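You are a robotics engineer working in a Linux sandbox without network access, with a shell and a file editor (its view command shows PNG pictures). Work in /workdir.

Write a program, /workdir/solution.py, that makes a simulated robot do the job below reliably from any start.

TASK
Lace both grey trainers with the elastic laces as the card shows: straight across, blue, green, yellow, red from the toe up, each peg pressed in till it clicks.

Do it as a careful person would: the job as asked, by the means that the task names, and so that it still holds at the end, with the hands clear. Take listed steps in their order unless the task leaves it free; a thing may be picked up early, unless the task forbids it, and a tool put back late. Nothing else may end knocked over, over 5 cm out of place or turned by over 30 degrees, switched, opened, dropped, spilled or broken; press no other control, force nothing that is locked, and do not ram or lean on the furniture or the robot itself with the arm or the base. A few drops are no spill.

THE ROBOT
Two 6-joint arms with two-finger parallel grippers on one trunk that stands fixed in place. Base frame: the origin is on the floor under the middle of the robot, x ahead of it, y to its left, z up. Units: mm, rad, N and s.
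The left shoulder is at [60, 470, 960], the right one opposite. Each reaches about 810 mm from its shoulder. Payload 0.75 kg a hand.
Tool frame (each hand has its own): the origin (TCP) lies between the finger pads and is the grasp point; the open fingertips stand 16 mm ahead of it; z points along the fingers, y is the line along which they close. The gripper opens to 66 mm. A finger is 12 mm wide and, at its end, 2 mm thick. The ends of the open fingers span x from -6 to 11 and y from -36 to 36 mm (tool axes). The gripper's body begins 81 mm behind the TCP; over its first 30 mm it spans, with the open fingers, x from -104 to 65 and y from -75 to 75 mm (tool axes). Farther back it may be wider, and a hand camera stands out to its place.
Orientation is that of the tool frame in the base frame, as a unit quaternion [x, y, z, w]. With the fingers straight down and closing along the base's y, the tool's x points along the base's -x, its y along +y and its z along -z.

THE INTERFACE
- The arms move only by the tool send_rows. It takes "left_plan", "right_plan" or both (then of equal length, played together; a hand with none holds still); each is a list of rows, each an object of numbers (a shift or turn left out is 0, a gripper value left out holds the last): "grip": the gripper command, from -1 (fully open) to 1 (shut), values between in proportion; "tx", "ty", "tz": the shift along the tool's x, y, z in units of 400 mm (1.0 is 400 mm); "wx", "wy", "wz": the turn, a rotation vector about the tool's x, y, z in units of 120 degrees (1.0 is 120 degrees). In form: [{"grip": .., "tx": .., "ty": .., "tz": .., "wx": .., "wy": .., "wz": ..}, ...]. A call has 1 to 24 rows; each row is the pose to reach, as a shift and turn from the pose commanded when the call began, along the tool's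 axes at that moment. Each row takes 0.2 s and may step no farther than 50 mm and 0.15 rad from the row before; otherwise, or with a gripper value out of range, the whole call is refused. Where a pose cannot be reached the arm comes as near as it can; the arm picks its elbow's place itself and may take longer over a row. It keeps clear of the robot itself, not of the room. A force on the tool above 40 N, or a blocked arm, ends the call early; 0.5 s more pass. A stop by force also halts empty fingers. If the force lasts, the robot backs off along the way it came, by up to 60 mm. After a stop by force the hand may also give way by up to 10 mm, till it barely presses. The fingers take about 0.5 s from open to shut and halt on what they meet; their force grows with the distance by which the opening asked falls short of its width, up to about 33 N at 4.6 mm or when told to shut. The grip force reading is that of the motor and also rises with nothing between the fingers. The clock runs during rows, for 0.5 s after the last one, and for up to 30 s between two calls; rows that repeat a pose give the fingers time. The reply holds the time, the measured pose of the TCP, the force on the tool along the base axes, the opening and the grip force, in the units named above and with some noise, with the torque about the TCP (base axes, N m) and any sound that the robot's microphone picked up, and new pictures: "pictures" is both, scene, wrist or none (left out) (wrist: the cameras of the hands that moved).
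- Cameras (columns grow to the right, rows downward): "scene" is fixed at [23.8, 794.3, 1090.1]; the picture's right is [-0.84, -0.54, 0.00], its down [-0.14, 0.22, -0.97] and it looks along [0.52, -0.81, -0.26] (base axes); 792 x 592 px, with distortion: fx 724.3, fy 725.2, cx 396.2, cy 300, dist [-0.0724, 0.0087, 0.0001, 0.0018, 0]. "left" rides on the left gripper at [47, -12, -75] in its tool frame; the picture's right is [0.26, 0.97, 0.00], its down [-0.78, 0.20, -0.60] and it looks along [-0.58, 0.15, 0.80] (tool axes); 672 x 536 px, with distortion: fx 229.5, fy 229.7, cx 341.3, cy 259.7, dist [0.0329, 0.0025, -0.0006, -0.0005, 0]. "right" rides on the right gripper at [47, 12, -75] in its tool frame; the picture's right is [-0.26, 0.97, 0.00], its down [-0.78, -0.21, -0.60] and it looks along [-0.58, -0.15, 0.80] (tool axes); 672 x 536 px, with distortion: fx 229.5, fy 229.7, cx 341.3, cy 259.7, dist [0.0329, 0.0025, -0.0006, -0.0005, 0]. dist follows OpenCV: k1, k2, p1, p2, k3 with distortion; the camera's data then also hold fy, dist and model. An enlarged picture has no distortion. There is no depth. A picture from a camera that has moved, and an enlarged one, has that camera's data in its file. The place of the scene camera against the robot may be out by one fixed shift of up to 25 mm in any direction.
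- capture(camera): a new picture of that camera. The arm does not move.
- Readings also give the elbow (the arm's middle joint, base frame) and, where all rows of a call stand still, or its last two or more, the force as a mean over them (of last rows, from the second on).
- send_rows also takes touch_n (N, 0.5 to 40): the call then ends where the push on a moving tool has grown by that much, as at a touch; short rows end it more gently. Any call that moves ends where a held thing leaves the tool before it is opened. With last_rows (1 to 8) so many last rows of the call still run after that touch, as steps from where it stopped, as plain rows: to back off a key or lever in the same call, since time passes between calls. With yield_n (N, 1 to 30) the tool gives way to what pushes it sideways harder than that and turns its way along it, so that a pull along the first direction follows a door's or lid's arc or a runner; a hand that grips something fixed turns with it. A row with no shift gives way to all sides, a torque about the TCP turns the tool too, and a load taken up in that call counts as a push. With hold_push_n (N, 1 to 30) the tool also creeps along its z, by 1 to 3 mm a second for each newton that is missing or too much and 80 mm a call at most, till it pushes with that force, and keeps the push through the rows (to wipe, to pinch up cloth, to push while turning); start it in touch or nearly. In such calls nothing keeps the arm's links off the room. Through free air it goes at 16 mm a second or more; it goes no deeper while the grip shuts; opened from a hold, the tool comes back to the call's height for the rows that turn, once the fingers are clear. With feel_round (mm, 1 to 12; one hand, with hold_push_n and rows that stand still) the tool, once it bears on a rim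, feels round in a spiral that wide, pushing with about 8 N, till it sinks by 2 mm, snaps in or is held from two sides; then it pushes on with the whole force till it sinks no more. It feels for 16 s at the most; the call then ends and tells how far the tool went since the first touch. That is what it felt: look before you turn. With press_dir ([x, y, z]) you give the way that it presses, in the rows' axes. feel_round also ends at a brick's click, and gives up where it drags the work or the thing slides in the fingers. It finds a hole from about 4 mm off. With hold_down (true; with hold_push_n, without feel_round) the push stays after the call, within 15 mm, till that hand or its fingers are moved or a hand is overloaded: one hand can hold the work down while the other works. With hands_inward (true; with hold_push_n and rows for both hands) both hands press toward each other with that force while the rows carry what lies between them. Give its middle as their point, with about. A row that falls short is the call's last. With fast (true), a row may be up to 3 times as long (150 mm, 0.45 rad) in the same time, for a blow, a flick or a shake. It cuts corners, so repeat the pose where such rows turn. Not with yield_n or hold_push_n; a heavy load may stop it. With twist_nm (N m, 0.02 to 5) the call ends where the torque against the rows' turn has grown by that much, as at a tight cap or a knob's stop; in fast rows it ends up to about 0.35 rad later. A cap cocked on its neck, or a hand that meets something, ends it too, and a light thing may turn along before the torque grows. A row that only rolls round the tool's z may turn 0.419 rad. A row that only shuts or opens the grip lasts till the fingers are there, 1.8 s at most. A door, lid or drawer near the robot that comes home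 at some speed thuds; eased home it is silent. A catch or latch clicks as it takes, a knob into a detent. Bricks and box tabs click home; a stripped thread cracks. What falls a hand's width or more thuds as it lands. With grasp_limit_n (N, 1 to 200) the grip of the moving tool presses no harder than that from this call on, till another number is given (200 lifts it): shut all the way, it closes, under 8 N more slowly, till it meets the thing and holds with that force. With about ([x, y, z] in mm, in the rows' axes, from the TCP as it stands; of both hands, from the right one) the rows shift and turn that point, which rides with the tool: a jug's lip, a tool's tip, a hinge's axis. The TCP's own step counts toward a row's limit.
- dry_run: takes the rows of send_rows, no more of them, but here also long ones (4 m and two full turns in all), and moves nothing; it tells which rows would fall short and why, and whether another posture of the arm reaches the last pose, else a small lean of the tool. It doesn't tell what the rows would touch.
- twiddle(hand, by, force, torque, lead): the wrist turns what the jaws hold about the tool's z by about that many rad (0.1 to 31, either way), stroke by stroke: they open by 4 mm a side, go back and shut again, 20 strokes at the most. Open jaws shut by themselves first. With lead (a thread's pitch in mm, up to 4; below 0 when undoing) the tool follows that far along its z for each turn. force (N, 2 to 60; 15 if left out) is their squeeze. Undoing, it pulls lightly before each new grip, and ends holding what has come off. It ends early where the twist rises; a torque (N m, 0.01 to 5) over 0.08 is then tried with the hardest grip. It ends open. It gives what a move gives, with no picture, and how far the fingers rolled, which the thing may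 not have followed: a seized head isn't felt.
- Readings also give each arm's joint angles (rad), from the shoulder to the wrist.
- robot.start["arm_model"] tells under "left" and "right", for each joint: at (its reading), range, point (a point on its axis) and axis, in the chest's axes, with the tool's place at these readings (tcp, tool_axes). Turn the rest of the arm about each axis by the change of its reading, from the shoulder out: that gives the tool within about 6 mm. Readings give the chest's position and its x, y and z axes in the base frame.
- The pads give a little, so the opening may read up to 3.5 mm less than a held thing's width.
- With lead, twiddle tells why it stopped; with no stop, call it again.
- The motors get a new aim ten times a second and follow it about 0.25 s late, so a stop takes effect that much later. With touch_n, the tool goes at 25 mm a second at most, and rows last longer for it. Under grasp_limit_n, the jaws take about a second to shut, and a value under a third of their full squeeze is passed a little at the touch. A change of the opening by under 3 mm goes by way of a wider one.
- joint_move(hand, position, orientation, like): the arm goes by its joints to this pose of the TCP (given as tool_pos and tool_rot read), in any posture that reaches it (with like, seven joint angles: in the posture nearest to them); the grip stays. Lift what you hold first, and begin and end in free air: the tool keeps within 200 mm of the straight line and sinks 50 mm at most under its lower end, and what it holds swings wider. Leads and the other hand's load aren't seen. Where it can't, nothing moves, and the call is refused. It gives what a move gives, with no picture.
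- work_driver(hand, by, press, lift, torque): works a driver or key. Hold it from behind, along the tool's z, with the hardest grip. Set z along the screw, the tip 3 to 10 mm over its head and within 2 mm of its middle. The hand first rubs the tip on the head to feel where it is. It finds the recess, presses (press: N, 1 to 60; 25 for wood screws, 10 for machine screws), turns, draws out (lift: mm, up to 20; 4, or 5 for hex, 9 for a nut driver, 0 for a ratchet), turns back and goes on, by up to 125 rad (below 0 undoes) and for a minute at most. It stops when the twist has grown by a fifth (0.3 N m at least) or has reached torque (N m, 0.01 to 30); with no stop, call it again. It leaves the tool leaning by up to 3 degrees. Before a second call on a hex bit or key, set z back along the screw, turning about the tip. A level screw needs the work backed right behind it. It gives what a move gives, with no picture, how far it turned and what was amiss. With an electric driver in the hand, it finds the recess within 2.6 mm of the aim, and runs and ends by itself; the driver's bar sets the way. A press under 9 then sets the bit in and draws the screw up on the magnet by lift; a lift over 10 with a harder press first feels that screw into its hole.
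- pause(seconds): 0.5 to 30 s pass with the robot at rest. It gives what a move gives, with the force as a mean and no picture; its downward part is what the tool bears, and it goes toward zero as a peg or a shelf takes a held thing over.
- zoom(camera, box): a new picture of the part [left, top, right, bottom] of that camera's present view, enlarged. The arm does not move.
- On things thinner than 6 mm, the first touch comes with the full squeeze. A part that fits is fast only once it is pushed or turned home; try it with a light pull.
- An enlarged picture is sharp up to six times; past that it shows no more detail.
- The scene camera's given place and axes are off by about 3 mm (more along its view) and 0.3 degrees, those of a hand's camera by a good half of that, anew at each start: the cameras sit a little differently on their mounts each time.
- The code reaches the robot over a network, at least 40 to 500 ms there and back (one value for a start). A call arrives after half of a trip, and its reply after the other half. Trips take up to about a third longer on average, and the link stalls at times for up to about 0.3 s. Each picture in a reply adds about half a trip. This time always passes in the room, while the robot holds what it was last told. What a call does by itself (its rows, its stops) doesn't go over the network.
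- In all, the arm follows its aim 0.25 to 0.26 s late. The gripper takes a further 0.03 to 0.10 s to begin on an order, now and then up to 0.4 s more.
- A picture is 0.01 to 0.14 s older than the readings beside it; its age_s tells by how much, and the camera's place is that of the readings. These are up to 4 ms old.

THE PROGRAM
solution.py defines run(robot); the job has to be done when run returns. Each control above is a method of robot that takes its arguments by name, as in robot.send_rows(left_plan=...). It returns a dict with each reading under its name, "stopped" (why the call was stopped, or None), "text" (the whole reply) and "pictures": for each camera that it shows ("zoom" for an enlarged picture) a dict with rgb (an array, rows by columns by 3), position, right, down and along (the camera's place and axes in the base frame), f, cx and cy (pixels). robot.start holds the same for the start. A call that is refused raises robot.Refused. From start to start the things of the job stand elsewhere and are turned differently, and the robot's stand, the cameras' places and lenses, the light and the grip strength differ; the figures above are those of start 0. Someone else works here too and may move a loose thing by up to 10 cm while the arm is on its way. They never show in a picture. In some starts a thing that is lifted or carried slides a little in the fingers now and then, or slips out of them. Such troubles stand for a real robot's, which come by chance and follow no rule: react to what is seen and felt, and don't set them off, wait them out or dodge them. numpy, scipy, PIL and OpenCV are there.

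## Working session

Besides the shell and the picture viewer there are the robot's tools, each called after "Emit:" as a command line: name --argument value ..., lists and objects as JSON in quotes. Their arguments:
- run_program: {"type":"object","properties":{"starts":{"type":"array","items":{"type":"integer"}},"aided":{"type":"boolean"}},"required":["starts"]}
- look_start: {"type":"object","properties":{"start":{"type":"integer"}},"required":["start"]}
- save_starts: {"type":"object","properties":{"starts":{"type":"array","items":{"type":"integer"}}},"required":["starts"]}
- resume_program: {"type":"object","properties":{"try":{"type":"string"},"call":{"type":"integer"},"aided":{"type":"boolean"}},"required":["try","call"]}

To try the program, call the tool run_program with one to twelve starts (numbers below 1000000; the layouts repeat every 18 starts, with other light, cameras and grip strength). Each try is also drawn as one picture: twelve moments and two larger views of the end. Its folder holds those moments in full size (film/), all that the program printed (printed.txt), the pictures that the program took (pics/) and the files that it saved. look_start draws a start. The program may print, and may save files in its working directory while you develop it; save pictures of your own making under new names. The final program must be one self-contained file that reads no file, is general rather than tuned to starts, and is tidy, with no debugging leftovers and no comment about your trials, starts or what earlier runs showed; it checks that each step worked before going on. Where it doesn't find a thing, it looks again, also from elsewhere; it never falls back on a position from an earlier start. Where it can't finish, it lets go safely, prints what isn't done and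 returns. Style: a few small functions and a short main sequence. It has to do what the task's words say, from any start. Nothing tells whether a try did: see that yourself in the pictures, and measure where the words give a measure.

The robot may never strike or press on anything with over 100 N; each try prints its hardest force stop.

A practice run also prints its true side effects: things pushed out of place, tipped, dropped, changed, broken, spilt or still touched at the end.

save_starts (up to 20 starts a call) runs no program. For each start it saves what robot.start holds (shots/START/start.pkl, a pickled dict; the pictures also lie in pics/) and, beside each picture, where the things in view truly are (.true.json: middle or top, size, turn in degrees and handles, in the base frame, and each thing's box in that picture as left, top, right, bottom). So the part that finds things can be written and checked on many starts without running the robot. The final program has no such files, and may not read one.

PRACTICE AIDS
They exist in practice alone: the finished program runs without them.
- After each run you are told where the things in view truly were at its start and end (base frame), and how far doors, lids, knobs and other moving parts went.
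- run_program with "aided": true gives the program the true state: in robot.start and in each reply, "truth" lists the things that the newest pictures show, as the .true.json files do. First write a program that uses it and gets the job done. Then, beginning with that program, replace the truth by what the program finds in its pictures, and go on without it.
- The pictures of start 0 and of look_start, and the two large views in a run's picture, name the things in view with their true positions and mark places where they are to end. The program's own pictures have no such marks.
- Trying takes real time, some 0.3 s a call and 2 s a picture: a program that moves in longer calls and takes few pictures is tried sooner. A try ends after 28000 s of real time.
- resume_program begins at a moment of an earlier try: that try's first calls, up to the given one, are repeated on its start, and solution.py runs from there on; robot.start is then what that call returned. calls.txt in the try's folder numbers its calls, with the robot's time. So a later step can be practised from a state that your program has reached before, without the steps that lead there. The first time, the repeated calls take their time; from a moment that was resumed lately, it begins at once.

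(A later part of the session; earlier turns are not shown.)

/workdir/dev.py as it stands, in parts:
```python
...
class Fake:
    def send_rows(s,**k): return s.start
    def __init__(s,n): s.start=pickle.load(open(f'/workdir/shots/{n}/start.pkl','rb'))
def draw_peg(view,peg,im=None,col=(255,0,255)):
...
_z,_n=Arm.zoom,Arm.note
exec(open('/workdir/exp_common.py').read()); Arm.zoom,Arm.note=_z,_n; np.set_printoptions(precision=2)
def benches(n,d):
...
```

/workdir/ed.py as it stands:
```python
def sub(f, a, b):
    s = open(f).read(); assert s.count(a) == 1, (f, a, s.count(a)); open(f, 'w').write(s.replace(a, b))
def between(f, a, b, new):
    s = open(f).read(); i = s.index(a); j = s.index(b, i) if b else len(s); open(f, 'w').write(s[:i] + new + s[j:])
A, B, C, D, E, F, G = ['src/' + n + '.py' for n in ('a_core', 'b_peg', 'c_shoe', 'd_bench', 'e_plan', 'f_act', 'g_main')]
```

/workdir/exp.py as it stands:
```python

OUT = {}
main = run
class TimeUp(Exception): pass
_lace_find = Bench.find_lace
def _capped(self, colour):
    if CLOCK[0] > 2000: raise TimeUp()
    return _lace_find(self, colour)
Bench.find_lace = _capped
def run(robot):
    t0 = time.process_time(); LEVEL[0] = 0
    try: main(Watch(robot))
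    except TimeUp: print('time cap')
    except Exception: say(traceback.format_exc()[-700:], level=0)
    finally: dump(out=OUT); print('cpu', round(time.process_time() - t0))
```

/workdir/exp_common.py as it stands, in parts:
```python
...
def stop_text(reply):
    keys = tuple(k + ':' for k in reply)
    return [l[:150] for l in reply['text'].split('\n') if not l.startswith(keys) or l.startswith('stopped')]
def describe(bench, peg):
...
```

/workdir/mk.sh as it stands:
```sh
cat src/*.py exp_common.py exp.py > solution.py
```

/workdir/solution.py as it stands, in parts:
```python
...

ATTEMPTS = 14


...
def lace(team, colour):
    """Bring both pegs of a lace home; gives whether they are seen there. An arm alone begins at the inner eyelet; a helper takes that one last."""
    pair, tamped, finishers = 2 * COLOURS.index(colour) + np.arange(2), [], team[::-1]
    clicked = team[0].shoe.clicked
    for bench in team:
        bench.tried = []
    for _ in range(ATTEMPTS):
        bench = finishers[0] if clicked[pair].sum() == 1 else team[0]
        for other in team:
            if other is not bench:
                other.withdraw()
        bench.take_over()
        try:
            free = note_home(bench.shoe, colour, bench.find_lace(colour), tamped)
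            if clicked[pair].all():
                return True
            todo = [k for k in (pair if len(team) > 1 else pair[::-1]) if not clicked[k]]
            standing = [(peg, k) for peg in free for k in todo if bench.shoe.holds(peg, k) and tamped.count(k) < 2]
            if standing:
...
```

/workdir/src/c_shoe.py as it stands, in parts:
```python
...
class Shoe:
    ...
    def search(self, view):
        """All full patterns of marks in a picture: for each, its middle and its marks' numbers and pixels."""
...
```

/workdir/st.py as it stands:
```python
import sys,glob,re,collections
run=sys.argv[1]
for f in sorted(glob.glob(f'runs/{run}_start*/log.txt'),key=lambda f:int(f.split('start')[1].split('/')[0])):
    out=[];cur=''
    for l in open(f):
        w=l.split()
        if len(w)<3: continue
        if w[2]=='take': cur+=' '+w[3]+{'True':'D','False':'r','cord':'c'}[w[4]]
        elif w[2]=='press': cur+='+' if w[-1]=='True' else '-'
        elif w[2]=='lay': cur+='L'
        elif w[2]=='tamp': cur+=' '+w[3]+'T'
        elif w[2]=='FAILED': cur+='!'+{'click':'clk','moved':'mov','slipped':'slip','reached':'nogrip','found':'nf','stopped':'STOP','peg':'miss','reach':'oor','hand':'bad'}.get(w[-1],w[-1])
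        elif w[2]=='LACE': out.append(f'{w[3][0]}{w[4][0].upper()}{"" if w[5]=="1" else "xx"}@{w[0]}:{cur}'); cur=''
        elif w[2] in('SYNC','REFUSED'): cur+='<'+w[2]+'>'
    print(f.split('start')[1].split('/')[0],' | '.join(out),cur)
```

```bash
cd /workdir && python st.py 028 | grep -v "^0 \|^8 \|^14 " | sed -E 's/ \| [lr][BGYR]@[0-9]+: *(\||$)/ |/g; s/( \|)+ *$//' | cut -c1-600; grep -h "  shoe " runs/028_start{1,2,3,4,7,10,11,13,17}/log.txt | python -c "
import sys,re
for l in sys.stdin:
    m=re.search(r'\]\] \[\s*([-\d.]+)\s+([-\d.]+)\s*\] ([-\d.]+)',l)
    if m and max(abs(float(m[1])),abs(float(m[2])))>3.5: print(l[:150].rstrip())
" | head -40
```

```text
1 lB@230: 1D+ 0D+ | rB@363: 1D+ 0rL 0D+ | lG@540: 3r!miss 3rL 3D+ 2D+ | rG@689: 3rL 3D+ 2D+ | lY@804: 5D+ 4D+ | rY@919: 5D+ 4D+ | lR@1034: 7D+ 6D+ | rR@1169: 7D!STOP 7D+ 6D+ | rB@1190: | rG@1210: | rY@1231: | rR@1259: 
2 lB@228: 1D+ 0D+ | rB@365: 1cL 1D+ 0D+ | lG@530: 3D+ 2D+ | rG@631: 3D+ 2D+ | lY@744: 5D+ 4D+ | rY@902: 5rL 5D+ 4D+ | lR@1006: 7D+ 6D+ | rR@1114: 7D+ 6D+ | rB@1137: | rG@1157: | rY@1184: | rR@1205: 
3 lB@293: 1D+ 0D+ | rB@458: 0rL 0D+ 1D+ | lG@581: 3D-+ 2D+ | rG@798: 2D!miss 2D+ 3D<REFUSED>!STOPL 3D-+ | lY@948: 5rL 5D+ 4D+ | rY@1101: 4D-+ 5D-+ | lR@1279: 7D+ 6D+ | rR@1397: 6D+ 7D+ | rB@1417: | rG@1439: | rY@1470: | rR@1493: 
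4 lB@254: 1D+ 0D+ | rB@437: 1rL 1D+ 0D-+ | lG@621: 3D+ 2D+ | rG@786: 3rL 3D+ 2D+ | lY@905: 5D+ 4D+ | rY@1031: 5D+ 4D+ | lR@1151: 7D+ 6D+ | rR@1264: 7D+ 6D+ | rB@1286: | rG@1308: | rY@1330: | rR@1351: 
7 lB@303: 1D+ 0D+ | rB@417: 0D+ 1D+ | lG@523: 3D+ 2D+ | rG@680: 2rL 2D+ 3D+ | lY@788: 5D+ 4D+ | rY@907: 4D+ 5D+ | lR@1136: 7D+ 6D!mov 6D-!badL 6D+ | rR@1278: 6D+!nogrip 7D+ | rB@1298: | rG@1318: | rY@1344: | rR@1371: 
10 lB@320: 1rL 1D+ 0D+ | rB@490: 1rL 1D+ 0D+ | lG@610: 3D+ 2D+ | rG@736: 3D+ 2D+ | lY@870: 5D+ 4D+ | rY@1004: 5D+ 4D+ | lR@1180: 7rL 7D+ 6D+ | rR@1996:<REFUSED>!STOP<REFUSED>!STOP<REFUSED>!STOP<REFUSED>!STOP<REFUSED>!STOP!STOP 7rL 7D+ 6D+
11 lB@412: 1rL 1D-!clk 1T+ 0D+ | rB@553: 0D+ 1D+ | lG@676: 3D+ 2D+ | rG@808: 2D+ 3D+ | lY@995: 5rL 5D+ 4D+ | rY@1148: 4D+ 5D+ | lR@1278: 7D+ 6D+ | rR@1470: 6rL 6D+ 7D+ | rB@1495: | rG@1520: | rY@1552: | rR@1585: 
13 lB@335: 1cL 1rL 1D+ 0D+ | rB@459: 0D+ 1D+ | lG@599: 3rL 3D+ 2D+ | rG@787: 2rL 2D+ 3rL 3D+ | lY@927: 5rL 5D+ 4D+ | rY@1041: 4D+ 5D+ | lR@1156: 7D+ 6D+ | rR@1278: 6D+ 7D+ | rB@1300: | rG@1321: | rY@1349: | rR@1380: 
17 lB@314: 1rL 1D+ 0D-!clk 0T+ | rB@574: 1D+ 0D-!badL 0D!badL 0D-!clk 0D-+ | lG@731: 3rL 3D+ 2D+ | rG@854: 3D+ 2D+ | lY@1033: 5D+ 4D-!clk 4D+ | rY@1161: 5D+ 4D+ | lR@1418: 7rL 7rL 7D+ 6D+ 6T- | rR@1535: 7D+ 6D+ | rB@1561: | rG@1584: | rY@1606: | rR@1627: 
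14 #1   shoe [[0, 1, 2, 3, 4, 5, 6, 7]] [6.3 6.4] -0.4 [0.5 0.6 0.1 0.3 0.2 0.1 0.5 0.4]
20 #2   shoe [[0, 1, 2, 3, 4, 5, 6]] [-48.7 -17.2] 0.3 [0.5 0.6 0.1 0.2 0.3 0.7 0.7]
14 #1   shoe [[0, 1, 2, 3, 4, 5, 6, 7]] [4.8 0.3] 1.1 [0.7 1.4 0.2 0.9 0.5 0.3 1.2 0.5]
19 #2   shoe [[0, 1, 2, 3, 4, 5, 6, 7]] [-11.3   4.4] -3.0 [1.3 1.  0.9 0.5 1.  1.  0.9 1.6]
981 #142   shoe [[2, 3, 6]] [ 4.5 -3.8] 2.9 [3.3 5.  0.2]
14 #1   shoe [[0, 1, 2, 3, 4, 5, 7]] [-46.2  64.9] -3.4 [0.5 0.3 0.4 0.2 0.4 0.3 0.6]
14 #1   shoe [[0, 1, 2, 3, 4, 5, 6]] [ -56.2 -110. ] -3.5 [0.4 0.8 0.5 0.4 0.5 0.4 0.7]
736 #97   shoe [[4, 6], [2, 4, 6, 7]] [-3.3  4.6] 2.8 [0.1 0.1 0.3 0.1 0.1 0.1]
794 #103   shoe [[7], [4]] [-2.7  5.8] 2.3 [0.1 0.1]
15 #1   shoe [[0, 1, 2, 3, 4, 5, 6, 7]] [-33.5  27.4] -2.2 [0.3 0.8 0.2 0.6 0.4 0.3 0.8 0.4]
21 #2   shoe [[0, 1, 2, 3, 4, 5, 6, 7]] [-40.  -13.3] -1.6 [0.6 0.4 0.1 0.3 0.3 0.3 0.6 0.6]
14 #1   shoe [[0, 1, 2, 3, 4, 5, 6, 7]] [-44.6  -5.8] -0.7 [0.5 1.4 0.4 0.9 0.9 0.8 1.7 0.5]
26 #3   shoe [[0, 1, 2, 3, 4, 5, 6, 7]] [26.3 -6.4] -1.0 [0.6 1.  0.5 0.6 0.7 0.7 0.9 0.6]
47 #7   shoe [[0, 1, 2, 3, 4, 5, 6, 7]] [ 4.1 64.6] -2.0 [1.1 0.3 0.7 0.1 0.3 0.5 0.3 0.9]
47 #7   shoe [[0, 1, 2, 3, 4, 5, 6, 7]] [-17.4 -92.9] -1.1 [0.7 1.5 1.1 1.2 1.3 1.1 1.6 1. ]
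862 #121   shoe [[2, 4, 6, 7], [2, 3, 4, 6, 7]] [0.7 4.8] 0.4 [0.3 0.3 0.1 0.1 0.3 0.6 0.1 0.1 0.1]
16 #1   shoe [[0, 1, 2, 3, 4, 5, 6, 7]] [-10.8   5. ] 3.0 [0.6 0.3 0.4 0.2 0.2 0.2 0.3 0.4]
22 #2   shoe [[0, 1, 2, 3, 4, 5, 6, 7]] [ 29.3 -17.2] -2.8 [1.3 0.8 0.8 0.5 0.5 0.8 0.5 1.4]
17 #1   shoe [[0, 1, 2, 3, 4, 5, 6, 7]] [-2.2 55.1] -1.9 [1.1 1.7 0.3 0.9 0.4 0.1 1.2 0.9]
23 #2   shoe [[0, 1, 2, 3, 4, 5, 6, 7]] [-45.5  28.5] 1.2 [1.5 0.9 1.5 0.8 1.4 1.2 2.2 1.8]
14 #1   shoe [[0, 1, 2, 3, 4, 5, 6, 7]] [-5.6 57.4] -2.7 [1.4 1.  0.8 0.5 0.4 0.5 0.9 1.1]
14 #1   shoe [[0, 2, 3, 4, 5, 6, 7]] [   5.5 -107.2] -1.7 [1.1 0.4 0.4 0.3 0.2 0.9 0.7]
15 #1   shoe [[0, 1, 2, 3, 4, 5, 6, 7]] [-13.3  -7. ] 4.6 [1.5 1.4 0.8 1.2 1.1 1.2 2.1 0.9]
21 #2   shoe [[0, 1, 2, 3, 4, 5, 6, 7]] [-27.4 -16.4] -5.3 [1.1 1.4 0.1 0.5 0.7 0.3 1.2 0.8]
```

```bash
cd /workdir && awk '$1>=1034 && $1<=1100' runs/028_start1/log.txt | cut -c1-330; echo; awk '$1>=375 && $1<=580' runs/028_start17/log.txt | grep -v "plan\| shoe" | cut -c1-240
```

```text
1034 #135   shoe [[1, 2, 3, 4, 5, 6], [2, 3, 4, 5, 7]] [-0.2  0.4] 0.1 [0.5 0.4 0.3 0.1 0.3 0.2 0.5 0.2 1.6 0.3 0.5]
1034 #135  see red ['(-36 -33 13|-0.2 0.4 -0.9|0.5 0.8 0.3)', '(-36 32 15|-0.2 -0.3 -0.9|0.2 -0.9 0.3)'] 2
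1034 #135   seated 6 True [ 0.7  0.2 -1.2] 4.0
1034 #135   seated 7 True [ 0.7 -0.2 -0.7] 8.0
1034 #135 LACE left red 1
1043 #137  see red ['(-98 165 -66|0.2 1.0 -0.0|1.0 -0.2 0.1)', '(-33 145 -60|0.4 0.9 -0.0|-0.9 0.4 0.0)'] 2
1043 #137   plan 0 0.7 0.5 roll -60 slant 65 flip 0 lean 42
1043 #137   plan 0 0.6 1000.0 roll 70 slant 85 flip 1 lean 21
1043 #137  take 7 True roll -60 slant 65 flip 0 lean 42 right
1051 #137 STOP [] [ 1.2  0.4  2.3 -1.1  0.8 -2.7]
1051 #137  FAILED the arm was stopped
1064 #139  see red ['(-33 145 -59|0.4 0.9 0.0|-0.9 0.4 0.1)', '(-98 165 -65|0.2 1.0 -0.0|1.0 -0.2 0.2)'] 2
1064 #139   plan 0 0.6 1000.0 roll 70 slant 85 flip 0 lean 24
1064 #139   plan 0 3.0 0.3 roll -70 slant 55 flip 0 lean 46
1064 #139  take 7 True roll -70 slant 55 flip 0 lean 46 right
1072 #140   track [-0.1  0.8 -0.6] 16
1078 #140   at [ 0.5 -0.4  0.7] 1 width 10.7
1089 #141   shoe [[0, 1, 2, 3, 4, 5, 7]] [-0.3 -0.6] -0.3 [1.1 0.4 0.3 0.4 4.2 1.6 0.5]
1089 #141   shoe [[0, 1, 2, 3, 4, 5, 7]] [0.  0.5] 0.1 [0.2 0.3 0.3 0.2 0.4 1.1 0. ]
1089 #142   held [ 2.3  0.  13.7] was [ 2.5 13.6] [48. 55.  3.] 1 10.7 

375 #54   press 5 [[-0.1 -0.7 10.7] 5 [-0.3 -0.0 6.6] [0.4 0.3 6.2] [0.5 0.2 5.9] [0.6 0.2 1.5]] [-2. -4.  7.] True
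387 #56  see blue ['(61 25 -6|-0.8 0.5 -0.3|-0.5 -0.7 0.4)', '(40 -25 -1|-0.4 -0.0 -0.9|0.2 1.0 -0.1)'] 2
387 #56   seated 1 True [ 0.2 -0.6 -0.8] 7.0
387 #56  take 0 True roll 80 slant 75 flip 1 lean 37 right
394 #57   track [0.3 0.  0.1] 14
402 #57   at [-0.5  0.5 -0.5] 1 width 10.6
408 #58   held [ 4.4  0.  14.3] was [ 4.9 14.5] [-62. -75.   7.] 1 10.6 
408 #58   seat 0 [-19.   0.] 0.3
421 #58   press 17 [[-0.2 0.1 11.5] 0 [-1.7 0.2 6.4] [-0.3 -0.3 6.5] [-0.4 -0.1 6.3] [-0.1 -0.3 6.1] [-0.3 -0.2 5.8] [-0.2 -0.2 4.9] [-0.4 0.0 3.9] [-2.0 -0.7 -4.3]] [ 1.  0. 15.] False
421 #59   held [-0.5  0.  11.9] was [ 4.4 14.3] [-105.  -62.   21.] 1 10.6 
421 #59   stall [-2.  -1.2 -1.1]
424 #59   no goal 35.1 10 [ 0.5  0.5  1.8  1.7  0.4 -1.6]
424 #59  FAILED the peg sits too badly in the hand
424 #59  lay (39 23 2|-1.0 0.0 -0.0|-0.0 -0.9 -0.4)
437 #61  see blue ['(67 20 -8|-0.7 0.6 -0.3|-0.7 -0.7 0.0)', '(39 -25 -0|-0.4 -0.0 -0.9|0.2 1.0 -0.1)'] 3
437 #61   seated 1 True [ 0.   0.  -1.1] 8.0
437 #61  take 0 True roll 90 slant 75 flip 1 lean 3 right
443 #62   track [ 0.2 -0.1  0.1] 10
451 #62   at [0.5 0.5 1.2] 1 width 10.8
457 #63   held [ 4.3 -0.  13. ] was [ 3.9 12.8] [-94. -75.   9.] 3 10.8 
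457 #63   no goal 14.7 12 [ 0.5  0.6  2.   2.4  0.6 -2.4]
457 #63  FAILED the peg sits too badly in the hand
457 #63  lay (39 23 3|-1.0 0.0 -0.3|-0.0 -1.0 -0.0)
473 #65  see blue ['(39 -25 -0|-0.5 -0.0 -0.9|0.2 1.0 -0.1)', '(72 15 -10|0.6 -0.8 -0.1|-0.8 -0.6 -0.0)'] 2
473 #65   seated 1 True [ 0.1 -0.1 -1. ] 8.0
473 #65  take 0 True roll -80 slant 55 flip 0 lean 33 right
479 #66   track [-0.1 -0.1 -0.2] 23
485 #66   at [0.4 1.3 0.6] 0 width 10.7
496 #67   held [ 2.9  0.  13.8] was [ 2.5 13.7] [61. 55.  3.] 6 10.7 
496 #67   seat 0 [38.  0.] 0.3
512 #67   press 17 [[-0.3 -0.2 10.9] 3 [-0.4 0.3 4.2] [-0.2 0.5 2.1] [-0.6 0.4 0.9] [-0.4 -0.0 0.8] [-0.5 0.0 -0.0] [-0.8 0.2 -1.9] [-0.9 0.1 -2.6] [-0.9 0.1 -2.8]] [ 0. -2. 22.] False
512 #68   held [ 5.2 -0.  14.5] was [ 2.9 13.8] [63. 61.  6.] 6 10.7 
512 #68   stall [ 0.4 -0.3  0.7]
512 #68  FAILED the peg stands in the eyelet without a click
522 #70  see blue ['(42 30 0|-0.8 0.1 -0.6|-0.1 -1.0 0.0)', '(39 -25 -0|-0.4 0.0 -0.9|0.2 1.0 -0.1)'] 2
522 #70   seated 0 False [-4.6  2.4 -2. ] 37.0
522 #70   seated 1 True [ 0.1 -0.  -0.7] 7.0
522 #70  take 0 True roll 40 slant 55 flip 0 lean 42 right
529 #71   track [ 0.2 -0.3  0.3] 20
535 #71   at [-0.1  1.3  0.8] 1 width 10.8
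540 #72   held [ 4.6 -0.2 13.5] was [ 3.1 13.5] [49. 55. 23.] 27 10.8 
540 #72   seat 0 [9. 0.] 0.3
550 #72   press 8 [[0.4 0.2 10.1] 1 [-0.0 -0.5 8.0] [0.3 -0.7 7.9] [-0.1 -0.3 8.0] [0.0 -0.2 7.7] [0.5 -0.3 7.5]] [ 1. -1. 12.] False
550 #73   held [ 3.3 -0.1 12.7] was [ 4.6 13.5] [63. 49. 19.] 4 10.8 
550 #73   stall [-0.9  0.5 -9.4]
553 #74   held [ 3.8 -0.2 12. ] was [ 3.3 12.7] [63. 63. 11.] 32 10.8 
553 #74   seat 0 [9. 0.] 1.3
564 #74   press 8 [[-0.1 -0.4 11.2] 1 [0.2 -0.2 7.7] [-0.1 -0.3 7.2] [0.1 -0.5 6.2] [0.3 -0.5 5.5] [-0.3 -0.2 0.5]] [ 2. -1.  8.] True
574 #76  see blue ['(39 25 -1|-0.5 -0.0 -0.9|-0.1 -1.0 0.1)', '(39 -25 -0|-0.4 -0.0 -0.9|0.2 1.0 -0.1)'] 3
574 #76   seated 0 True [0.1 0.2 0.1] 9.0
574 #76   seated 1 True [ 0.   0.1 -0.8] 8.0
574 #76 LACE right blue 1
```

```bash
cd /workdir && cat > e4.py <<'E'
from ed import *
sub(F,"ATTEMPTS = 14\n","ATTEMPTS, TIME_LIMIT = 14, 6000\n")
sub(F,'''        bench = finishers[0] if clicked[pair].sum() == 1 else team[0]
''','''        bench = finishers[0] if clicked[pair].sum() == 1 else team[0]
        if bench.arm.reply['time_s'] > TIME_LIMIT and not clicked[pair].all():
            break
''')
sub('exp.py','CLOCK[0] > 2000','CLOCK[0] > 2200')
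sub('dev.py',"f'/workdir/shots/{n}/start.pkl'","f'/workdir/shots/{int(n)%18}/start.pkl'")
sub('exp_common.py',"if not l.startswith(keys) or l.startswith('stopped')]","if not l.startswith(keys) or l.startswith('stopped') or 'measured one' in l or 'out of reach' in l]")
E
python e4.py; cat t52.py; sh mk.sh; python -m pyflakes solution.py 2>/dev/null | head; python -c "import ast;ast.parse(open('solution.py').read())"
```

```text
from data import *
import time
LEVEL[0]=2; KEEP+=[{},{}]; ims=[]
for run,n,side,i,k in (('027',0,'left',37,1),('027',6,'right',108,5),('025',5,'right',215,6),('025',12,'right',232,6),('027',12,'right',52,0),('027',12,'right',57,0)):
    d,vs=run_views(f'runs/{run}_start{n}'); B=benches(n,d)[side]; colour=COLOURS[k//2]
    views=[view_of(*vs[j]) for j in (i-2,i-1)]; X=vs[i-1][0]['args'][0]
    B.shoe.clicked[:k//2*2]=True; B.other.clicked[:k//2*2]=True
    if X[2]>790:
        B.shoe.clicked[k^1]=True
        if n==12: B.shoe.clicked[2:5]=False
        B.shoe.fit([(views[0],*B.shoe.search(views[0])[0][1:])],300,1,rough=True)
    for kk,f in vs:
        if kk['side']==side and 'survey' in kk['by']+['survey']*('overlook' in kk['by']) and B.board_score<6: B.board_score=max(B.board_score,5); B.find_board(view_of(kk,f))
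    B.views_of=lambda *a: views; B.arm.open_to=lambda *a: None
    t=time.time(); pegs=B.inspect(colour,X); print('t',time.time()-t,[c-B.shoe.p for c in B.clutter])
    free=note_home(B.shoe,colour,pegs,[])
    try: pl=choose(B,colour,free,k); print('->',pl[-1],by_cord(pl[2]),time.time()-t)
    except Failed as e: print(e)
    for v in views:
        im=v.rgb.copy()
        for g in pegs:
            c=cord_piece(views,colour,g); cv2.polylines(im,[v.pixels(c.centre+np.outer([-4,4],c.axis)).astype(np.int32)],False,(255,255,255),3)
        for c in B.clutter: cv2.circle(im,tuple(v.pixels(c).astype(int)),int(7*v.scale(c)),(0,255,255),2)
        ims.append(im)
    print('cord heights',[B.above(cord_piece(views,colour,g).centre).round(1) for g in pegs])
mont(ims,'v/a.png',4,400,320,['']*len(ims))
```

Emit:
run_program --starts '[18,21,23,24,26,27,28,30,32,33,34,35]'

```text
start 18: the program ran to its end; ended at 1798 s after 1347 calls; force stops 1, the hardest at 40 N; side effects: none; picture: runs/029_start18/film.png
truly, at the start (base frame, mm): blue elastic lace middle [446.0, 368.0, 744.0]; blue lace peg middle [440.0, 340.0, 746.0], turned 69.0 degrees; blue lace peg middle [458.0, 393.0, 746.0], turned -107.0 degrees; blue elastic lace middle [472.0, -139.0, 747.0]; blue lace peg middle [496.0, -154.0, 746.0], turned 150.0 degrees; blue lace peg middle [445.0, -137.0, 746.0], turned -9.0 degrees; green elastic lace middle [496.0, 265.0, 756.0]; green lace peg middle [512.0, 291.0, 758.0], turned -127.0 degrees; green lace peg middle [473.0, 245.0, 758.0], turned 46.0 degrees; green elastic lace middle [407.0, -194.0, 744.0]; green lace peg middle [419.0, -221.0, 746.0], turned 113.0 degrees; green lace peg middle [411.0, -164.0, 746.0], turned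 -96.0 degrees; yellow elastic lace middle [385.0, 328.0, 748.0]; yellow lace peg middle [378.0, 360.0, 746.0], turned -65.0 degrees; yellow lace peg middle [396.0, 298.0, 746.0], turned 99.0 degrees; yellow elastic lace middle [554.0, -94.0, 746.0]
truly, at the end (base frame, mm): blue elastic lace middle [554.0, 141.0, 815.0]; blue lace peg middle [553.0, 166.0, 814.0], turned -98.0 degrees; blue lace peg middle [554.0, 115.0, 814.0], turned 84.0 degrees; blue elastic lace middle [563.0, -26.0, 819.0]; blue lace peg middle [575.0, -49.0, 814.0], turned 136.0 degrees; blue lace peg middle [563.0, 1.0, 814.0], turned -105.0 degrees; green elastic lace middle [527.0, 140.0, 827.0]; green lace peg middle [528.0, 168.0, 819.0], turned -95.0 degrees; green lace peg middle [529.0, 113.0, 819.0], turned 96.0 degrees; green elastic lace middle [547.0, -29.0, 824.0]; green lace peg middle [538.0, -3.0, 819.0], turned -38.0 degrees; green lace peg middle [551.0, -57.0, 819.0], turned 124.0 degrees; yellow elastic lace middle [501.0, 140.0, 832.0]; yellow lace peg middle [505.0, 111.0, 823.0], turned 93.0 degrees; yellow lace peg middle [503.0, 169.0, 824.0], turned -105.0 degrees; yellow elastic lace middle [524.0, -35.0, 832.0]
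cpu 88

start 21: the program ran to its end; ended at 1825 s after 1389 calls; force stops 0; side effects: none; picture: runs/029_start21/film.png
truly, at the start (base frame, mm): blue elastic lace middle [569.0, 336.0, 744.0]; blue lace peg middle [594.0, 323.0, 746.0], turned 149.0 degrees; blue lace peg middle [553.0, 358.0, 746.0], turned -49.0 degrees; blue elastic lace middle [233.0, -134.0, 745.0]; blue lace peg middle [233.0, -106.0, 746.0], turned -84.0 degrees; blue lace peg middle [244.0, -160.0, 746.0], turned 108.0 degrees; green elastic lace middle [437.0, 338.0, 759.0]; green lace peg middle [461.0, 357.0, 758.0], turned -146.0 degrees; green lace peg middle [408.0, 328.0, 758.0], turned 21.0 degrees; green elastic lace middle [474.0, -283.0, 744.0]; green lace peg middle [472.0, -252.0, 746.0], turned -99.0 degrees; green lace peg middle [471.0, -313.0, 746.0], turned 95.0 degrees; yellow elastic lace middle [272.0, 305.0, 744.0]; yellow lace peg middle [246.0, 325.0, 746.0], turned -35.0 degrees; yellow lace peg middle [302.0, 296.0, 746.0], turned 160.0 degrees; yellow elastic lace middle [399.0, -183.0, 759.0]
truly, at the end (base frame, mm): blue elastic lace middle [456.0, 139.0, 817.0]; blue lace peg middle [459.0, 164.0, 814.0], turned -94.0 degrees; blue lace peg middle [458.0, 113.0, 814.0], turned 94.0 degrees; blue elastic lace middle [450.0, -19.0, 816.0]; blue lace peg middle [455.0, -45.0, 814.0], turned 113.0 degrees; blue lace peg middle [447.0, 6.0, 814.0], turned -71.0 degrees; green elastic lace middle [433.0, 139.0, 827.0]; green lace peg middle [434.0, 167.0, 819.0], turned -86.0 degrees; green lace peg middle [433.0, 112.0, 819.0], turned 100.0 degrees; green elastic lace middle [428.0, -23.0, 826.0]; green lace peg middle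 [421.0, 4.0, 819.0], turned -60.0 degrees; green lace peg middle [431.0, -51.0, 819.0], turned 115.0 degrees; yellow elastic lace middle [413.0, 140.0, 832.0]; yellow lace peg middle [409.0, 111.0, 823.0], turned 86.0 degrees; yellow lace peg middle [410.0, 169.0, 824.0], turned -83.0 degrees; yellow elastic lace middle [406.0, -27.0, 832.0]
cpu 89

start 23: the program ran to its end; ended at 1370 s after 896 calls; force stops 0; side effects: none; picture: runs/029_start23/film.png
truly, at the start (base frame, mm): blue elastic lace middle [375.0, 465.0, 748.0]; blue lace peg middle [379.0, 493.0, 746.0], turned -109.0 degrees; blue lace peg middle [363.0, 439.0, 746.0], turned 75.0 degrees; blue elastic lace middle [281.0, -186.0, 744.0]; blue lace peg middle [256.0, -173.0, 746.0], turned -18.0 degrees; blue lace peg middle [308.0, -194.0, 746.0], turned 152.0 degrees; green elastic lace middle [432.0, 370.0, 756.0]; green lace peg middle [410.0, 390.0, 758.0], turned -40.0 degrees; green lace peg middle [441.0, 342.0, 758.0], turned 107.0 degrees; green elastic lace middle [443.0, -59.0, 744.0]; green lace peg middle [471.0, -71.0, 746.0], turned 161.0 degrees; green lace peg middle [413.0, -60.0, 746.0], turned -1.0 degrees; yellow elastic lace middle [287.0, 381.0, 744.0]; yellow lace peg middle [255.0, 387.0, 746.0], turned -4.0 degrees; yellow lace peg middle [319.0, 382.0, 746.0], turned 173.0 degrees; yellow elastic lace middle [357.0, -101.0, 756.0]
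truly, at the end (base frame, mm): blue elastic lace middle [457.0, 191.0, 818.0]; blue lace peg middle [456.0, 216.0, 815.0], turned -60.0 degrees; blue lace peg middle [456.0, 165.0, 814.0], turned 119.0 degrees; blue elastic lace middle [466.0, 18.0, 816.0]; blue lace peg middle [462.0, -9.0, 814.0], turned 97.0 degrees; blue lace peg middle [458.0, 42.0, 814.0], turned -58.0 degrees; green elastic lace middle [436.0, 191.0, 826.0]; green lace peg middle [430.0, 219.0, 820.0], turned -82.0 degrees; green lace peg middle [430.0, 163.0, 819.0], turned 78.0 degrees; green elastic lace middle [439.0, 15.0, 826.0]; green lace peg middle [438.0, -13.0, 819.0], turned 98.0 degrees; green lace peg middle [433.0, 42.0, 819.0], turned -69.0 degrees; yellow elastic lace middle [408.0, 191.0, 833.0]; yellow lace peg middle [406.0, 162.0, 823.0], turned 90.0 degrees; yellow lace peg middle [406.0, 220.0, 823.0], turned -87.0 degrees; yellow elastic lace middle [410.0, 13.0, 833.0]
cpu 64

start 24: the program ran to its end; ended at 2119 s after 1624 calls; force stops 0; side effects: none; picture: runs/029_start24/film.png
truly, at the start (base frame, mm): blue elastic lace middle [450.0, 370.0, 745.0]; blue lace peg middle [437.0, 395.0, 746.0], turned -78.0 degrees; blue lace peg middle [460.0, 343.0, 746.0], turned 124.0 degrees; blue elastic lace middle [533.0, -342.0, 745.0]; blue lace peg middle [539.0, -370.0, 746.0], turned 112.0 degrees; blue lace peg middle [524.0, -315.0, 746.0], turned -82.0 degrees; green elastic lace middle [640.0, 261.0, 744.0]; green lace peg middle [669.0, 251.0, 746.0], turned 159.0 degrees; green lace peg middle [618.0, 282.0, 746.0], turned -41.0 degrees; green elastic lace middle [402.0, -205.0, 746.0]; green lace peg middle [408.0,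 -174.0, 746.0], turned -108.0 degrees; green lace peg middle [388.0, -232.0, 746.0], turned 74.0 degrees; yellow elastic lace middle [392.0, 273.0, 746.0]; yellow lace peg middle [423.0, 282.0, 746.0], turned -169.0 degrees; yellow lace peg middle [360.0, 271.0, 746.0], turned 11.0 degrees; yellow elastic lace middle [492.0, -225.0, 762.0]
truly, at the end (base frame, mm): blue elastic lace middle [563.0, 93.0, 816.0]; blue lace peg middle [557.0, 118.0, 814.0], turned -90.0 degrees; blue lace peg middle [561.0, 67.0, 814.0], turned 79.0 degrees; blue elastic lace middle [565.0, -80.0, 816.0]; blue lace peg middle [559.0, -105.0, 814.0], turned 57.0 degrees; blue lace peg middle [559.0, -54.0, 814.0], turned -84.0 degrees; green elastic lace middle [534.0, 91.0, 827.0]; green lace peg middle [532.0, 119.0, 819.0], turned -89.0 degrees; green lace peg middle [536.0, 63.0, 819.0], turned 91.0 degrees; green elastic lace middle [536.0, -80.0, 827.0]; green lace peg middle [534.0, -52.0, 819.0], turned -80.0 degrees; green lace peg middle [534.0, -108.0, 819.0], turned 95.0 degrees; yellow elastic lace middle [513.0, 89.0, 832.0]; yellow lace peg middle [507.0, 118.0, 823.0], turned -87.0 degrees; yellow lace peg middle [512.0, 60.0, 823.0], turned 78.0 degrees; yellow elastic lace middle [516.0, -79.0, 829.0]
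cpu 96

start 26: the program ran to its end; ended at 1341 s after 859 calls; force stops 0; side effects: none; picture: runs/029_start26/film.png
truly, at the start (base frame, mm): blue elastic lace middle [301.0, 318.0, 746.0]; blue lace peg middle [325.0, 332.0, 746.0], turned -145.0 degrees; blue lace peg middle [282.0, 298.0, 746.0], turned 39.0 degrees; blue elastic lace middle [362.0, -215.0, 743.0]; blue lace peg middle [387.0, -228.0, 746.0], turned 145.0 degrees; blue lace peg middle [340.0, -198.0, 746.0], turned -27.0 degrees; green elastic lace middle [637.0, 339.0, 744.0]; green lace peg middle [642.0, 369.0, 746.0], turned -94.0 degrees; green lace peg middle [641.0, 309.0, 746.0], turned 94.0 degrees; green elastic lace middle [363.0, -189.0, 746.0]; green lace peg middle [353.0, -218.0, 746.0], turned 66.0 degrees; green lace peg middle [383.0, -166.0, 746.0], turned -124.0 degrees; yellow elastic lace middle [332.0, 323.0, 746.0]; yellow lace peg middle [314.0, 296.0, 746.0], turned 61.0 degrees; yellow lace peg middle [339.0, 354.0, 746.0], turned -105.0 degrees; yellow elastic lace middle [449.0, -234.0, 759.0]
truly, at the end (base frame, mm): blue elastic lace middle [533.0, 83.0, 815.0]; blue lace peg middle [530.0, 57.0, 814.0], turned 73.0 degrees; blue lace peg middle [530.0, 109.0, 814.0], turned -100.0 degrees; blue elastic lace middle [523.0, -107.0, 818.0]; blue lace peg middle [526.0, -81.0, 814.0], turned -88.0 degrees; blue lace peg middle [527.0, -132.0, 814.0], turned 120.0 degrees; green elastic lace middle [506.0, 84.0, 828.0]; green lace peg middle [505.0, 56.0, 819.0], turned 93.0 degrees; green lace peg middle [506.0, 111.0, 819.0], turned -84.0 degrees; green elastic lace middle [499.0, -107.0, 827.0]; green lace peg middle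 [501.0, -80.0, 819.0], turned -96.0 degrees; green lace peg middle [502.0, -135.0, 819.0], turned 94.0 degrees; yellow elastic lace middle [485.0, 84.0, 832.0]; yellow lace peg middle [480.0, 55.0, 823.0], turned 77.0 degrees; yellow lace peg middle [481.0, 113.0, 823.0], turned -89.0 degrees; yellow elastic lace middle [477.0, -108.0, 834.0]
cpu 60

start 27: the program ran to its end; ended at 2158 s after 1271 calls; force stops 2, the hardest at 44 N; side effects: none; picture: runs/029_start27/film.png
truly, at the start (base frame, mm): blue elastic lace middle [326.0, 342.0, 746.0]; blue lace peg middle [348.0, 360.0, 750.0], turned -144.0 degrees; blue lace peg middle [306.0, 323.0, 750.0], turned 46.0 degrees; blue elastic lace middle [309.0, -228.0, 745.0]; blue lace peg middle [323.0, -252.0, 746.0], turned 115.0 degrees; blue lace peg middle [306.0, -200.0, 746.0], turned -78.0 degrees; green elastic lace middle [487.0, 291.0, 743.0]; green lace peg middle [504.0, 316.0, 746.0], turned -133.0 degrees; green lace peg middle [465.0, 269.0, 746.0], turned 53.0 degrees; green elastic lace middle [238.0, -230.0, 743.0]; green lace peg middle [267.0, -240.0, 746.0], turned 171.0 degrees; yellow elastic lace middle [592.0, 270.0, 746.0]; yellow lace peg middle [576.0, 298.0, 746.0], turned -60.0 degrees; yellow lace peg middle [596.0, 238.0, 746.0], turned 99.0 degrees; yellow elastic lace middle [378.0, -240.0, 760.0]; yellow lace peg middle [351.0, -222.0, 758.0], turned -44.0 degrees
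truly, at the end (base frame, mm): blue elastic lace middle [456.0, 91.0, 817.0]; blue lace peg middle [459.0, 117.0, 814.0], turned -89.0 degrees; blue lace peg middle [458.0, 66.0, 814.0], turned 100.0 degrees; blue elastic lace middle [467.0, -98.0, 815.0]; blue lace peg middle [468.0, -72.0, 814.0], turned -103.0 degrees; blue lace peg middle [465.0, -123.0, 814.0], turned 78.0 degrees; green elastic lace middle [434.0, 92.0, 827.0]; green lace peg middle [434.0, 120.0, 819.0], turned -82.0 degrees; green lace peg middle [433.0, 64.0, 819.0], turned 99.0 degrees; green elastic lace middle [440.0, -96.0, 827.0]; green lace peg middle [443.0, -69.0, 819.0], turned -97.0 degrees; green lace peg middle [440.0, -124.0, 819.0], turned 95.0 degrees; yellow elastic lace middle [415.0, 92.0, 831.0]; yellow lace peg middle [409.0, 121.0, 823.0], turned -77.0 degrees; yellow lace peg middle [409.0, 63.0, 823.0], turned 74.0 degrees; yellow elastic lace middle [415.0, -95.0, 833.0]
cpu 87

start 28: the program ran to its end; ended at 1318 s after 899 calls; force stops 0; side effects: none; picture: runs/029_start28/film.png
truly, at the start (base frame, mm): blue elastic lace middle [629.0, 247.0, 744.0]; blue lace peg middle [606.0, 231.0, 746.0], turned 27.0 degrees; blue lace peg middle [656.0, 256.0, 746.0], turned -155.0 degrees; blue elastic lace middle [383.0, -330.0, 746.0]; blue lace peg middle [376.0, -358.0, 746.0], turned 84.0 degrees; blue lace peg middle [383.0, -302.0, 746.0], turned -99.0 degrees; green elastic lace middle [463.0, 315.0, 752.0]; green lace peg middle [434.0, 323.0, 746.0], turned -22.0 degrees; green lace peg middle [487.0, 298.0, 758.0], turned 149.0 degrees; green elastic lace middle [344.0, -206.0, 744.0]; green lace peg middle [344.0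, -176.0, 746.0], turned -94.0 degrees; green lace peg middle [335.0, -236.0, 746.0], turned 82.0 degrees; yellow elastic lace middle [321.0, 291.0, 744.0]; yellow lace peg middle [297.0, 270.0, 746.0], turned 44.0 degrees; yellow lace peg middle [337.0, 318.0, 746.0], turned -124.0 degrees; yellow elastic lace middle [428.0, -221.0, 758.0]
truly, at the end (base frame, mm): blue elastic lace middle [492.0, 92.0, 816.0]; blue lace peg middle [493.0, 118.0, 814.0], turned -104.0 degrees; blue lace peg middle [493.0, 67.0, 814.0], turned 82.0 degrees; blue elastic lace middle [533.0, -100.0, 815.0]; blue lace peg middle [534.0, -74.0, 814.0], turned -80.0 degrees; blue lace peg middle [532.0, -125.0, 814.0], turned 103.0 degrees; green elastic lace middle [467.0, 92.0, 828.0]; green lace peg middle [468.0, 120.0, 819.0], turned -100.0 degrees; green lace peg middle [468.0, 65.0, 820.0], turned 86.0 degrees; green elastic lace middle [506.0, -99.0, 827.0]; green lace peg middle [509.0, -71.0, 819.0], turned -99.0 degrees; green lace peg middle [507.0, -127.0, 820.0], turned 94.0 degrees; yellow elastic lace middle [448.0, 92.0, 832.0]; yellow lace peg middle [443.0, 64.0, 823.0], turned 78.0 degrees; yellow lace peg middle [443.0, 122.0, 823.0], turned -87.0 degrees; yellow elastic lace middle [485.0, -98.0, 833.0]
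cpu 62

start 30: the program ran to its end; ended at 1762 s after 1265 calls; force stops 0; side effects: none; picture: runs/029_start30/film.png
truly, at the start (base frame, mm): blue elastic lace middle [416.0, 437.0, 746.0]; blue lace peg middle [432.0, 414.0, 746.0], turned 132.0 degrees; blue lace peg middle [395.0, 455.0, 746.0], turned -50.0 degrees; blue elastic lace middle [424.0, -26.0, 746.0]; blue lace peg middle [450.0, -39.0, 746.0], turned 165.0 degrees; blue lace peg middle [397.0, -19.0, 746.0], turned -26.0 degrees; green elastic lace middle [469.0, 486.0, 744.0]; green lace peg middle [439.0, 482.0, 746.0], turned 13.0 degrees; green lace peg middle [496.0, 500.0, 746.0], turned -157.0 degrees; green elastic lace middle [351.0, -74.0, 746.0]; green lace peg middle [329.0, -95.0, 746.0], turned 34.0 degrees; green lace peg middle [378.0, -59.0, 746.0], turned -143.0 degrees; yellow elastic lace middle [333.0, 386.0, 752.0]; yellow lace peg middle [353.0, 409.0, 746.0], turned -128.0 degrees; yellow lace peg middle [322.0, 357.0, 746.0], turned 65.0 degrees; yellow elastic lace middle [447.0, -123.0, 759.0]
truly, at the end (base frame, mm): blue elastic lace middle [490.0, 187.0, 817.0]; blue lace peg middle [494.0, 161.0, 814.0], turned 94.0 degrees; blue lace peg middle [492.0, 213.0, 814.0], turned -95.0 degrees; blue elastic lace middle [505.0, 67.0, 818.0]; blue lace peg middle [510.0, 43.0, 814.0], turned 145.0 degrees; blue lace peg middle [503.0, 94.0, 814.0], turned -67.0 degrees; green elastic lace middle [469.0, 187.0, 828.0]; green lace peg middle [469.0, 159.0, 819.0], turned 97.0 degrees; green lace peg middle [467.0, 214.0, 820.0], turned -82.0 degrees; green elastic lace middle [483.0, 65.0, 827.0]; green lace peg middle [478.0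, 93.0, 819.0], turned -72.0 degrees; green lace peg middle [485.0, 38.0, 819.0], turned 104.0 degrees; yellow elastic lace middle [447.0, 186.0, 832.0]; yellow lace peg middle [445.0, 157.0, 823.0], turned 82.0 degrees; yellow lace peg middle [442.0, 215.0, 823.0], turned -86.0 degrees; yellow elastic lace middle [459.0, 62.0, 833.0]
cpu 86

start 32: the program ran to its end; ended at 1401 s after 925 calls; force stops 0; side effects: none; picture: runs/029_start32/film.png
truly, at the start (base frame, mm): blue elastic lace middle [587.0, 243.0, 746.0]; blue lace peg middle [582.0, 271.0, 746.0], turned -72.0 degrees; blue lace peg middle [600.0, 218.0, 746.0], turned 107.0 degrees; blue elastic lace middle [384.0, -136.0, 746.0]; blue lace peg middle [357.0, -143.0, 746.0], turned 12.0 degrees; blue lace peg middle [411.0, -141.0, 746.0], turned 173.0 degrees; green elastic lace middle [481.0, 286.0, 758.0]; green lace peg middle [488.0, 313.0, 747.0], turned -112.0 degrees; green lace peg middle [468.0, 259.0, 758.0], turned 74.0 degrees; green elastic lace middle [348.0, -204.0, 744.0]; green lace peg middle [347.0, -173.0, 746.0], turned -93.0 degrees; green lace peg middle [338.0, -233.0, 746.0], turned 77.0 degrees; yellow elastic lace middle [273.0, 286.0, 746.0]; yellow lace peg middle [242.0, 288.0, 739.0], turned 2.0 degrees; yellow lace peg middle [305.0, 293.0, 746.0], turned -172.0 degrees; yellow elastic lace middle [458.0, -224.0, 761.0]
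truly, at the end (base frame, mm): blue elastic lace middle [548.0, 98.0, 816.0]; blue lace peg middle [543.0, 72.0, 814.0], turned 94.0 degrees; blue lace peg middle [543.0, 123.0, 814.0], turned -54.0 degrees; blue elastic lace middle [510.0, -89.0, 815.0]; blue lace peg middle [508.0, -63.0, 814.0], turned -98.0 degrees; blue lace peg middle [505.0, -115.0, 814.0], turned 73.0 degrees; green elastic lace middle [520.0, 98.0, 827.0]; green lace peg middle [518.0, 125.0, 819.0], turned -103.0 degrees; green lace peg middle [518.0, 70.0, 819.0], turned 75.0 degrees; green elastic lace middle [486.0, -89.0, 825.0]; green lace peg middle [483.0, -60.0, 819.0], turned -94.0 degrees; green lace peg middle [480.0, -116.0, 819.0], turned 63.0 degrees; yellow elastic lace middle [493.0, 98.0, 833.0]; yellow lace peg middle [494.0, 69.0, 823.0], turned 92.0 degrees; yellow lace peg middle [494.0, 127.0, 823.0], turned -95.0 degrees; yellow elastic lace middle [459.0, -87.0, 832.0]
cpu 61

start 33: the program ran to its end; ended at 1437 s after 847 calls; force stops 0; side effects: none; picture: runs/029_start33/film.png
truly, at the start (base frame, mm): blue elastic lace middle [447.0, 184.0, 757.0]; blue lace peg middle [426.0, 203.0, 758.0], turned -34.0 degrees; blue lace peg middle [472.0, 171.0, 758.0], turned 147.0 degrees; blue elastic lace middle [377.0, -337.0, 759.0]; blue lace peg middle [404.0, -330.0, 758.0], turned -176.0 degrees; blue lace peg middle [349.0, -336.0, 758.0], turned 6.0 degrees; green elastic lace middle [495.0, 295.0, 746.0]; green lace peg middle [515.0, 318.0, 746.0], turned -135.0 degrees; green lace peg middle [467.0, 281.0, 746.0], turned 32.0 degrees; green elastic lace middle [298.0, -278.0, 743.0]; green lace peg middle [320.0,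 -257.0, 746.0], turned -141.0 degrees; green lace peg middle [270.0, -290.0, 746.0], turned 28.0 degrees; yellow elastic lace middle [289.0, 216.0, 743.0]; yellow lace peg middle [283.0, 185.0, 746.0], turned 78.0 degrees; yellow lace peg middle [307.0, 242.0, 746.0], turned -125.0 degrees; yellow elastic lace middle [398.0, -283.0, 758.0]
truly, at the end (base frame, mm): blue elastic lace middle [454.0, 41.0, 819.0]; blue lace peg middle [456.0, 15.0, 814.0], turned 92.0 degrees; blue lace peg middle [458.0, 67.0, 815.0], turned -106.0 degrees; blue elastic lace middle [455.0, -138.0, 818.0]; blue lace peg middle [457.0, -112.0, 814.0], turned -89.0 degrees; blue lace peg middle [458.0, -163.0, 814.0], turned 102.0 degrees; green elastic lace middle [430.0, 42.0, 827.0]; green lace peg middle [433.0, 70.0, 819.0], turned -110.0 degrees; green lace peg middle [431.0, 14.0, 819.0], turned 84.0 degrees; green elastic lace middle [431.0, -138.0, 827.0]; green lace peg middle [432.0, -110.0, 819.0], turned -89.0 degrees; green lace peg middle [433.0, -166.0, 819.0], turned 100.0 degrees; yellow elastic lace middle [409.0, 42.0, 832.0]; yellow lace peg middle [408.0, 71.0, 823.0], turned -105.0 degrees; yellow lace peg middle [407.0, 14.0, 823.0], turned 73.0 degrees; yellow elastic lace middle [410.0, -138.0, 833.0]
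cpu 61

start 34: the program ran to its end; ended at 2204 s after 1443 calls; force stops 0; side effects: none; picture: runs/029_start34/film.png
truly, at the start (base frame, mm): blue elastic lace middle [361.0, 312.0, 745.0]; blue lace peg middle [390.0, 313.0, 746.0], turned 173.0 degrees; blue lace peg middle [335.0, 321.0, 746.0], turned -13.0 degrees; blue elastic lace middle [370.0, -194.0, 744.0]; blue lace peg middle [342.0, -187.0, 746.0], turned -2.0 degrees; blue lace peg middle [398.0, -194.0, 746.0], turned 171.0 degrees; green elastic lace middle [532.0, 178.0, 743.0]; green lace peg middle [511.0, 200.0, 746.0], turned -41.0 degrees; green lace peg middle [557.0, 161.0, 746.0], turned 138.0 degrees; green elastic lace middle [291.0, -254.0, 744.0]; green lace peg middle [301.0, -226.0, 746.0], turned -109.0 degrees; green lace peg middle [294.0, -284.0, 746.0], turned 95.0 degrees; yellow elastic lace middle [300.0, 256.0, 745.0]; yellow lace peg middle [307.0, 287.0, 746.0], turned -105.0 degrees; yellow lace peg middle [282.0, 230.0, 746.0], turned 57.0 degrees; yellow elastic lace middle [406.0, -264.0, 758.0]
truly, at the end (base frame, mm): blue elastic lace middle [468.0, 36.0, 815.0]; blue lace peg middle [461.0, 63.0, 814.0], turned -89.0 degrees; blue lace peg middle [480.0, 11.0, 811.0], turned 131.0 degrees; blue elastic lace middle [475.0, -154.0, 815.0]; blue lace peg middle [477.0, -182.0, 813.0], turned 105.0 degrees; blue lace peg middle [472.0, -126.0, 814.0], turned -89.0 degrees; green elastic lace middle [444.0, 38.0, 823.0]; green lace peg middle [435.0, 65.0, 819.0], turned -58.0 degrees; green lace peg middle [436.0, 10.0, 819.0], turned 67.0 degrees; green lace peg middle [448.0, -121.0, 819.0], turned -105.0 degrees; yellow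 elastic lace middle [417.0, 37.0, 831.0]; yellow lace peg middle [411.0, 66.0, 824.0], turned -83.0 degrees; yellow lace peg middle [411.0, 8.0, 823.0], turned 72.0 degrees; yellow elastic lace middle [418.0, -144.0, 833.0]; yellow lace peg middle [415.0, -173.0, 824.0], turned 87.0 degrees; yellow lace peg middle [424.0, -116.0, 823.0], turned -103.0 degrees
time cap
cpu 117

start 35: the program ran to its end; ended at 2206 s after 1605 calls; force stops 0; side effects: tie red right a on the floor; tie red right b on the floor; picture: runs/029_start35/film.png
truly, at the start (base frame, mm): blue elastic lace middle [632.0, 264.0, 745.0]; blue lace peg middle [656.0, 279.0, 746.0], turned -136.0 degrees; blue lace peg middle [611.0, 245.0, 746.0], turned 31.0 degrees; blue elastic lace middle [538.0, -335.0, 748.0]; blue lace peg middle [544.0, -363.0, 746.0], turned 95.0 degrees; blue lace peg middle [541.0, -307.0, 746.0], turned -88.0 degrees; green elastic lace middle [510.0, 199.0, 756.0]; green lace peg middle [480.0, 204.0, 758.0], turned -5.0 degrees; green lace peg middle [537.0, 205.0, 746.0], turned -169.0 degrees; green elastic lace middle [325.0, -201.0, 747.0]; green lace peg middle [324.0, -171.0, 746.0], turned -84.0 degrees; green lace peg middle [337.0, -229.0, 746.0], turned 112.0 degrees; yellow elastic lace middle [376.0, 305.0, 745.0]; yellow lace peg middle [390.0, 334.0, 746.0], turned -116.0 degrees; yellow lace peg middle [353.0, 284.0, 746.0], turned 43.0 degrees; yellow elastic lace middle [456.0, -242.0, 760.0]
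truly, at the end (base frame, mm): blue elastic lace middle [514.0, 93.0, 815.0]; blue lace peg middle [507.0, 67.0, 813.0], turned 78.0 degrees; blue lace peg middle [508.0, 119.0, 814.0], turned -64.0 degrees; blue elastic lace middle [486.0, -97.0, 817.0]; blue lace peg middle [489.0, -71.0, 814.0], turned -93.0 degrees; blue lace peg middle [489.0, -122.0, 814.0], turned 99.0 degrees; green elastic lace middle [485.0, 93.0, 827.0]; green lace peg middle [482.0, 66.0, 819.0], turned 78.0 degrees; green lace peg middle [482.0, 121.0, 819.0], turned -95.0 degrees; green elastic lace middle [460.0, -97.0, 827.0]; green lace peg middle [464.0, -124.0, 819.0], turned 106.0 degrees; green lace peg middle [464.0, -69.0, 819.0], turned -100.0 degrees; yellow elastic lace middle [458.0, 93.0, 832.0]; yellow lace peg middle [458.0, 122.0, 823.0], turned -108.0 degrees; yellow lace peg middle [458.0, 64.0, 823.0], turned 77.0 degrees; yellow elastic lace middle [436.0, -96.0, 833.0]
time cap
cpu 86
```

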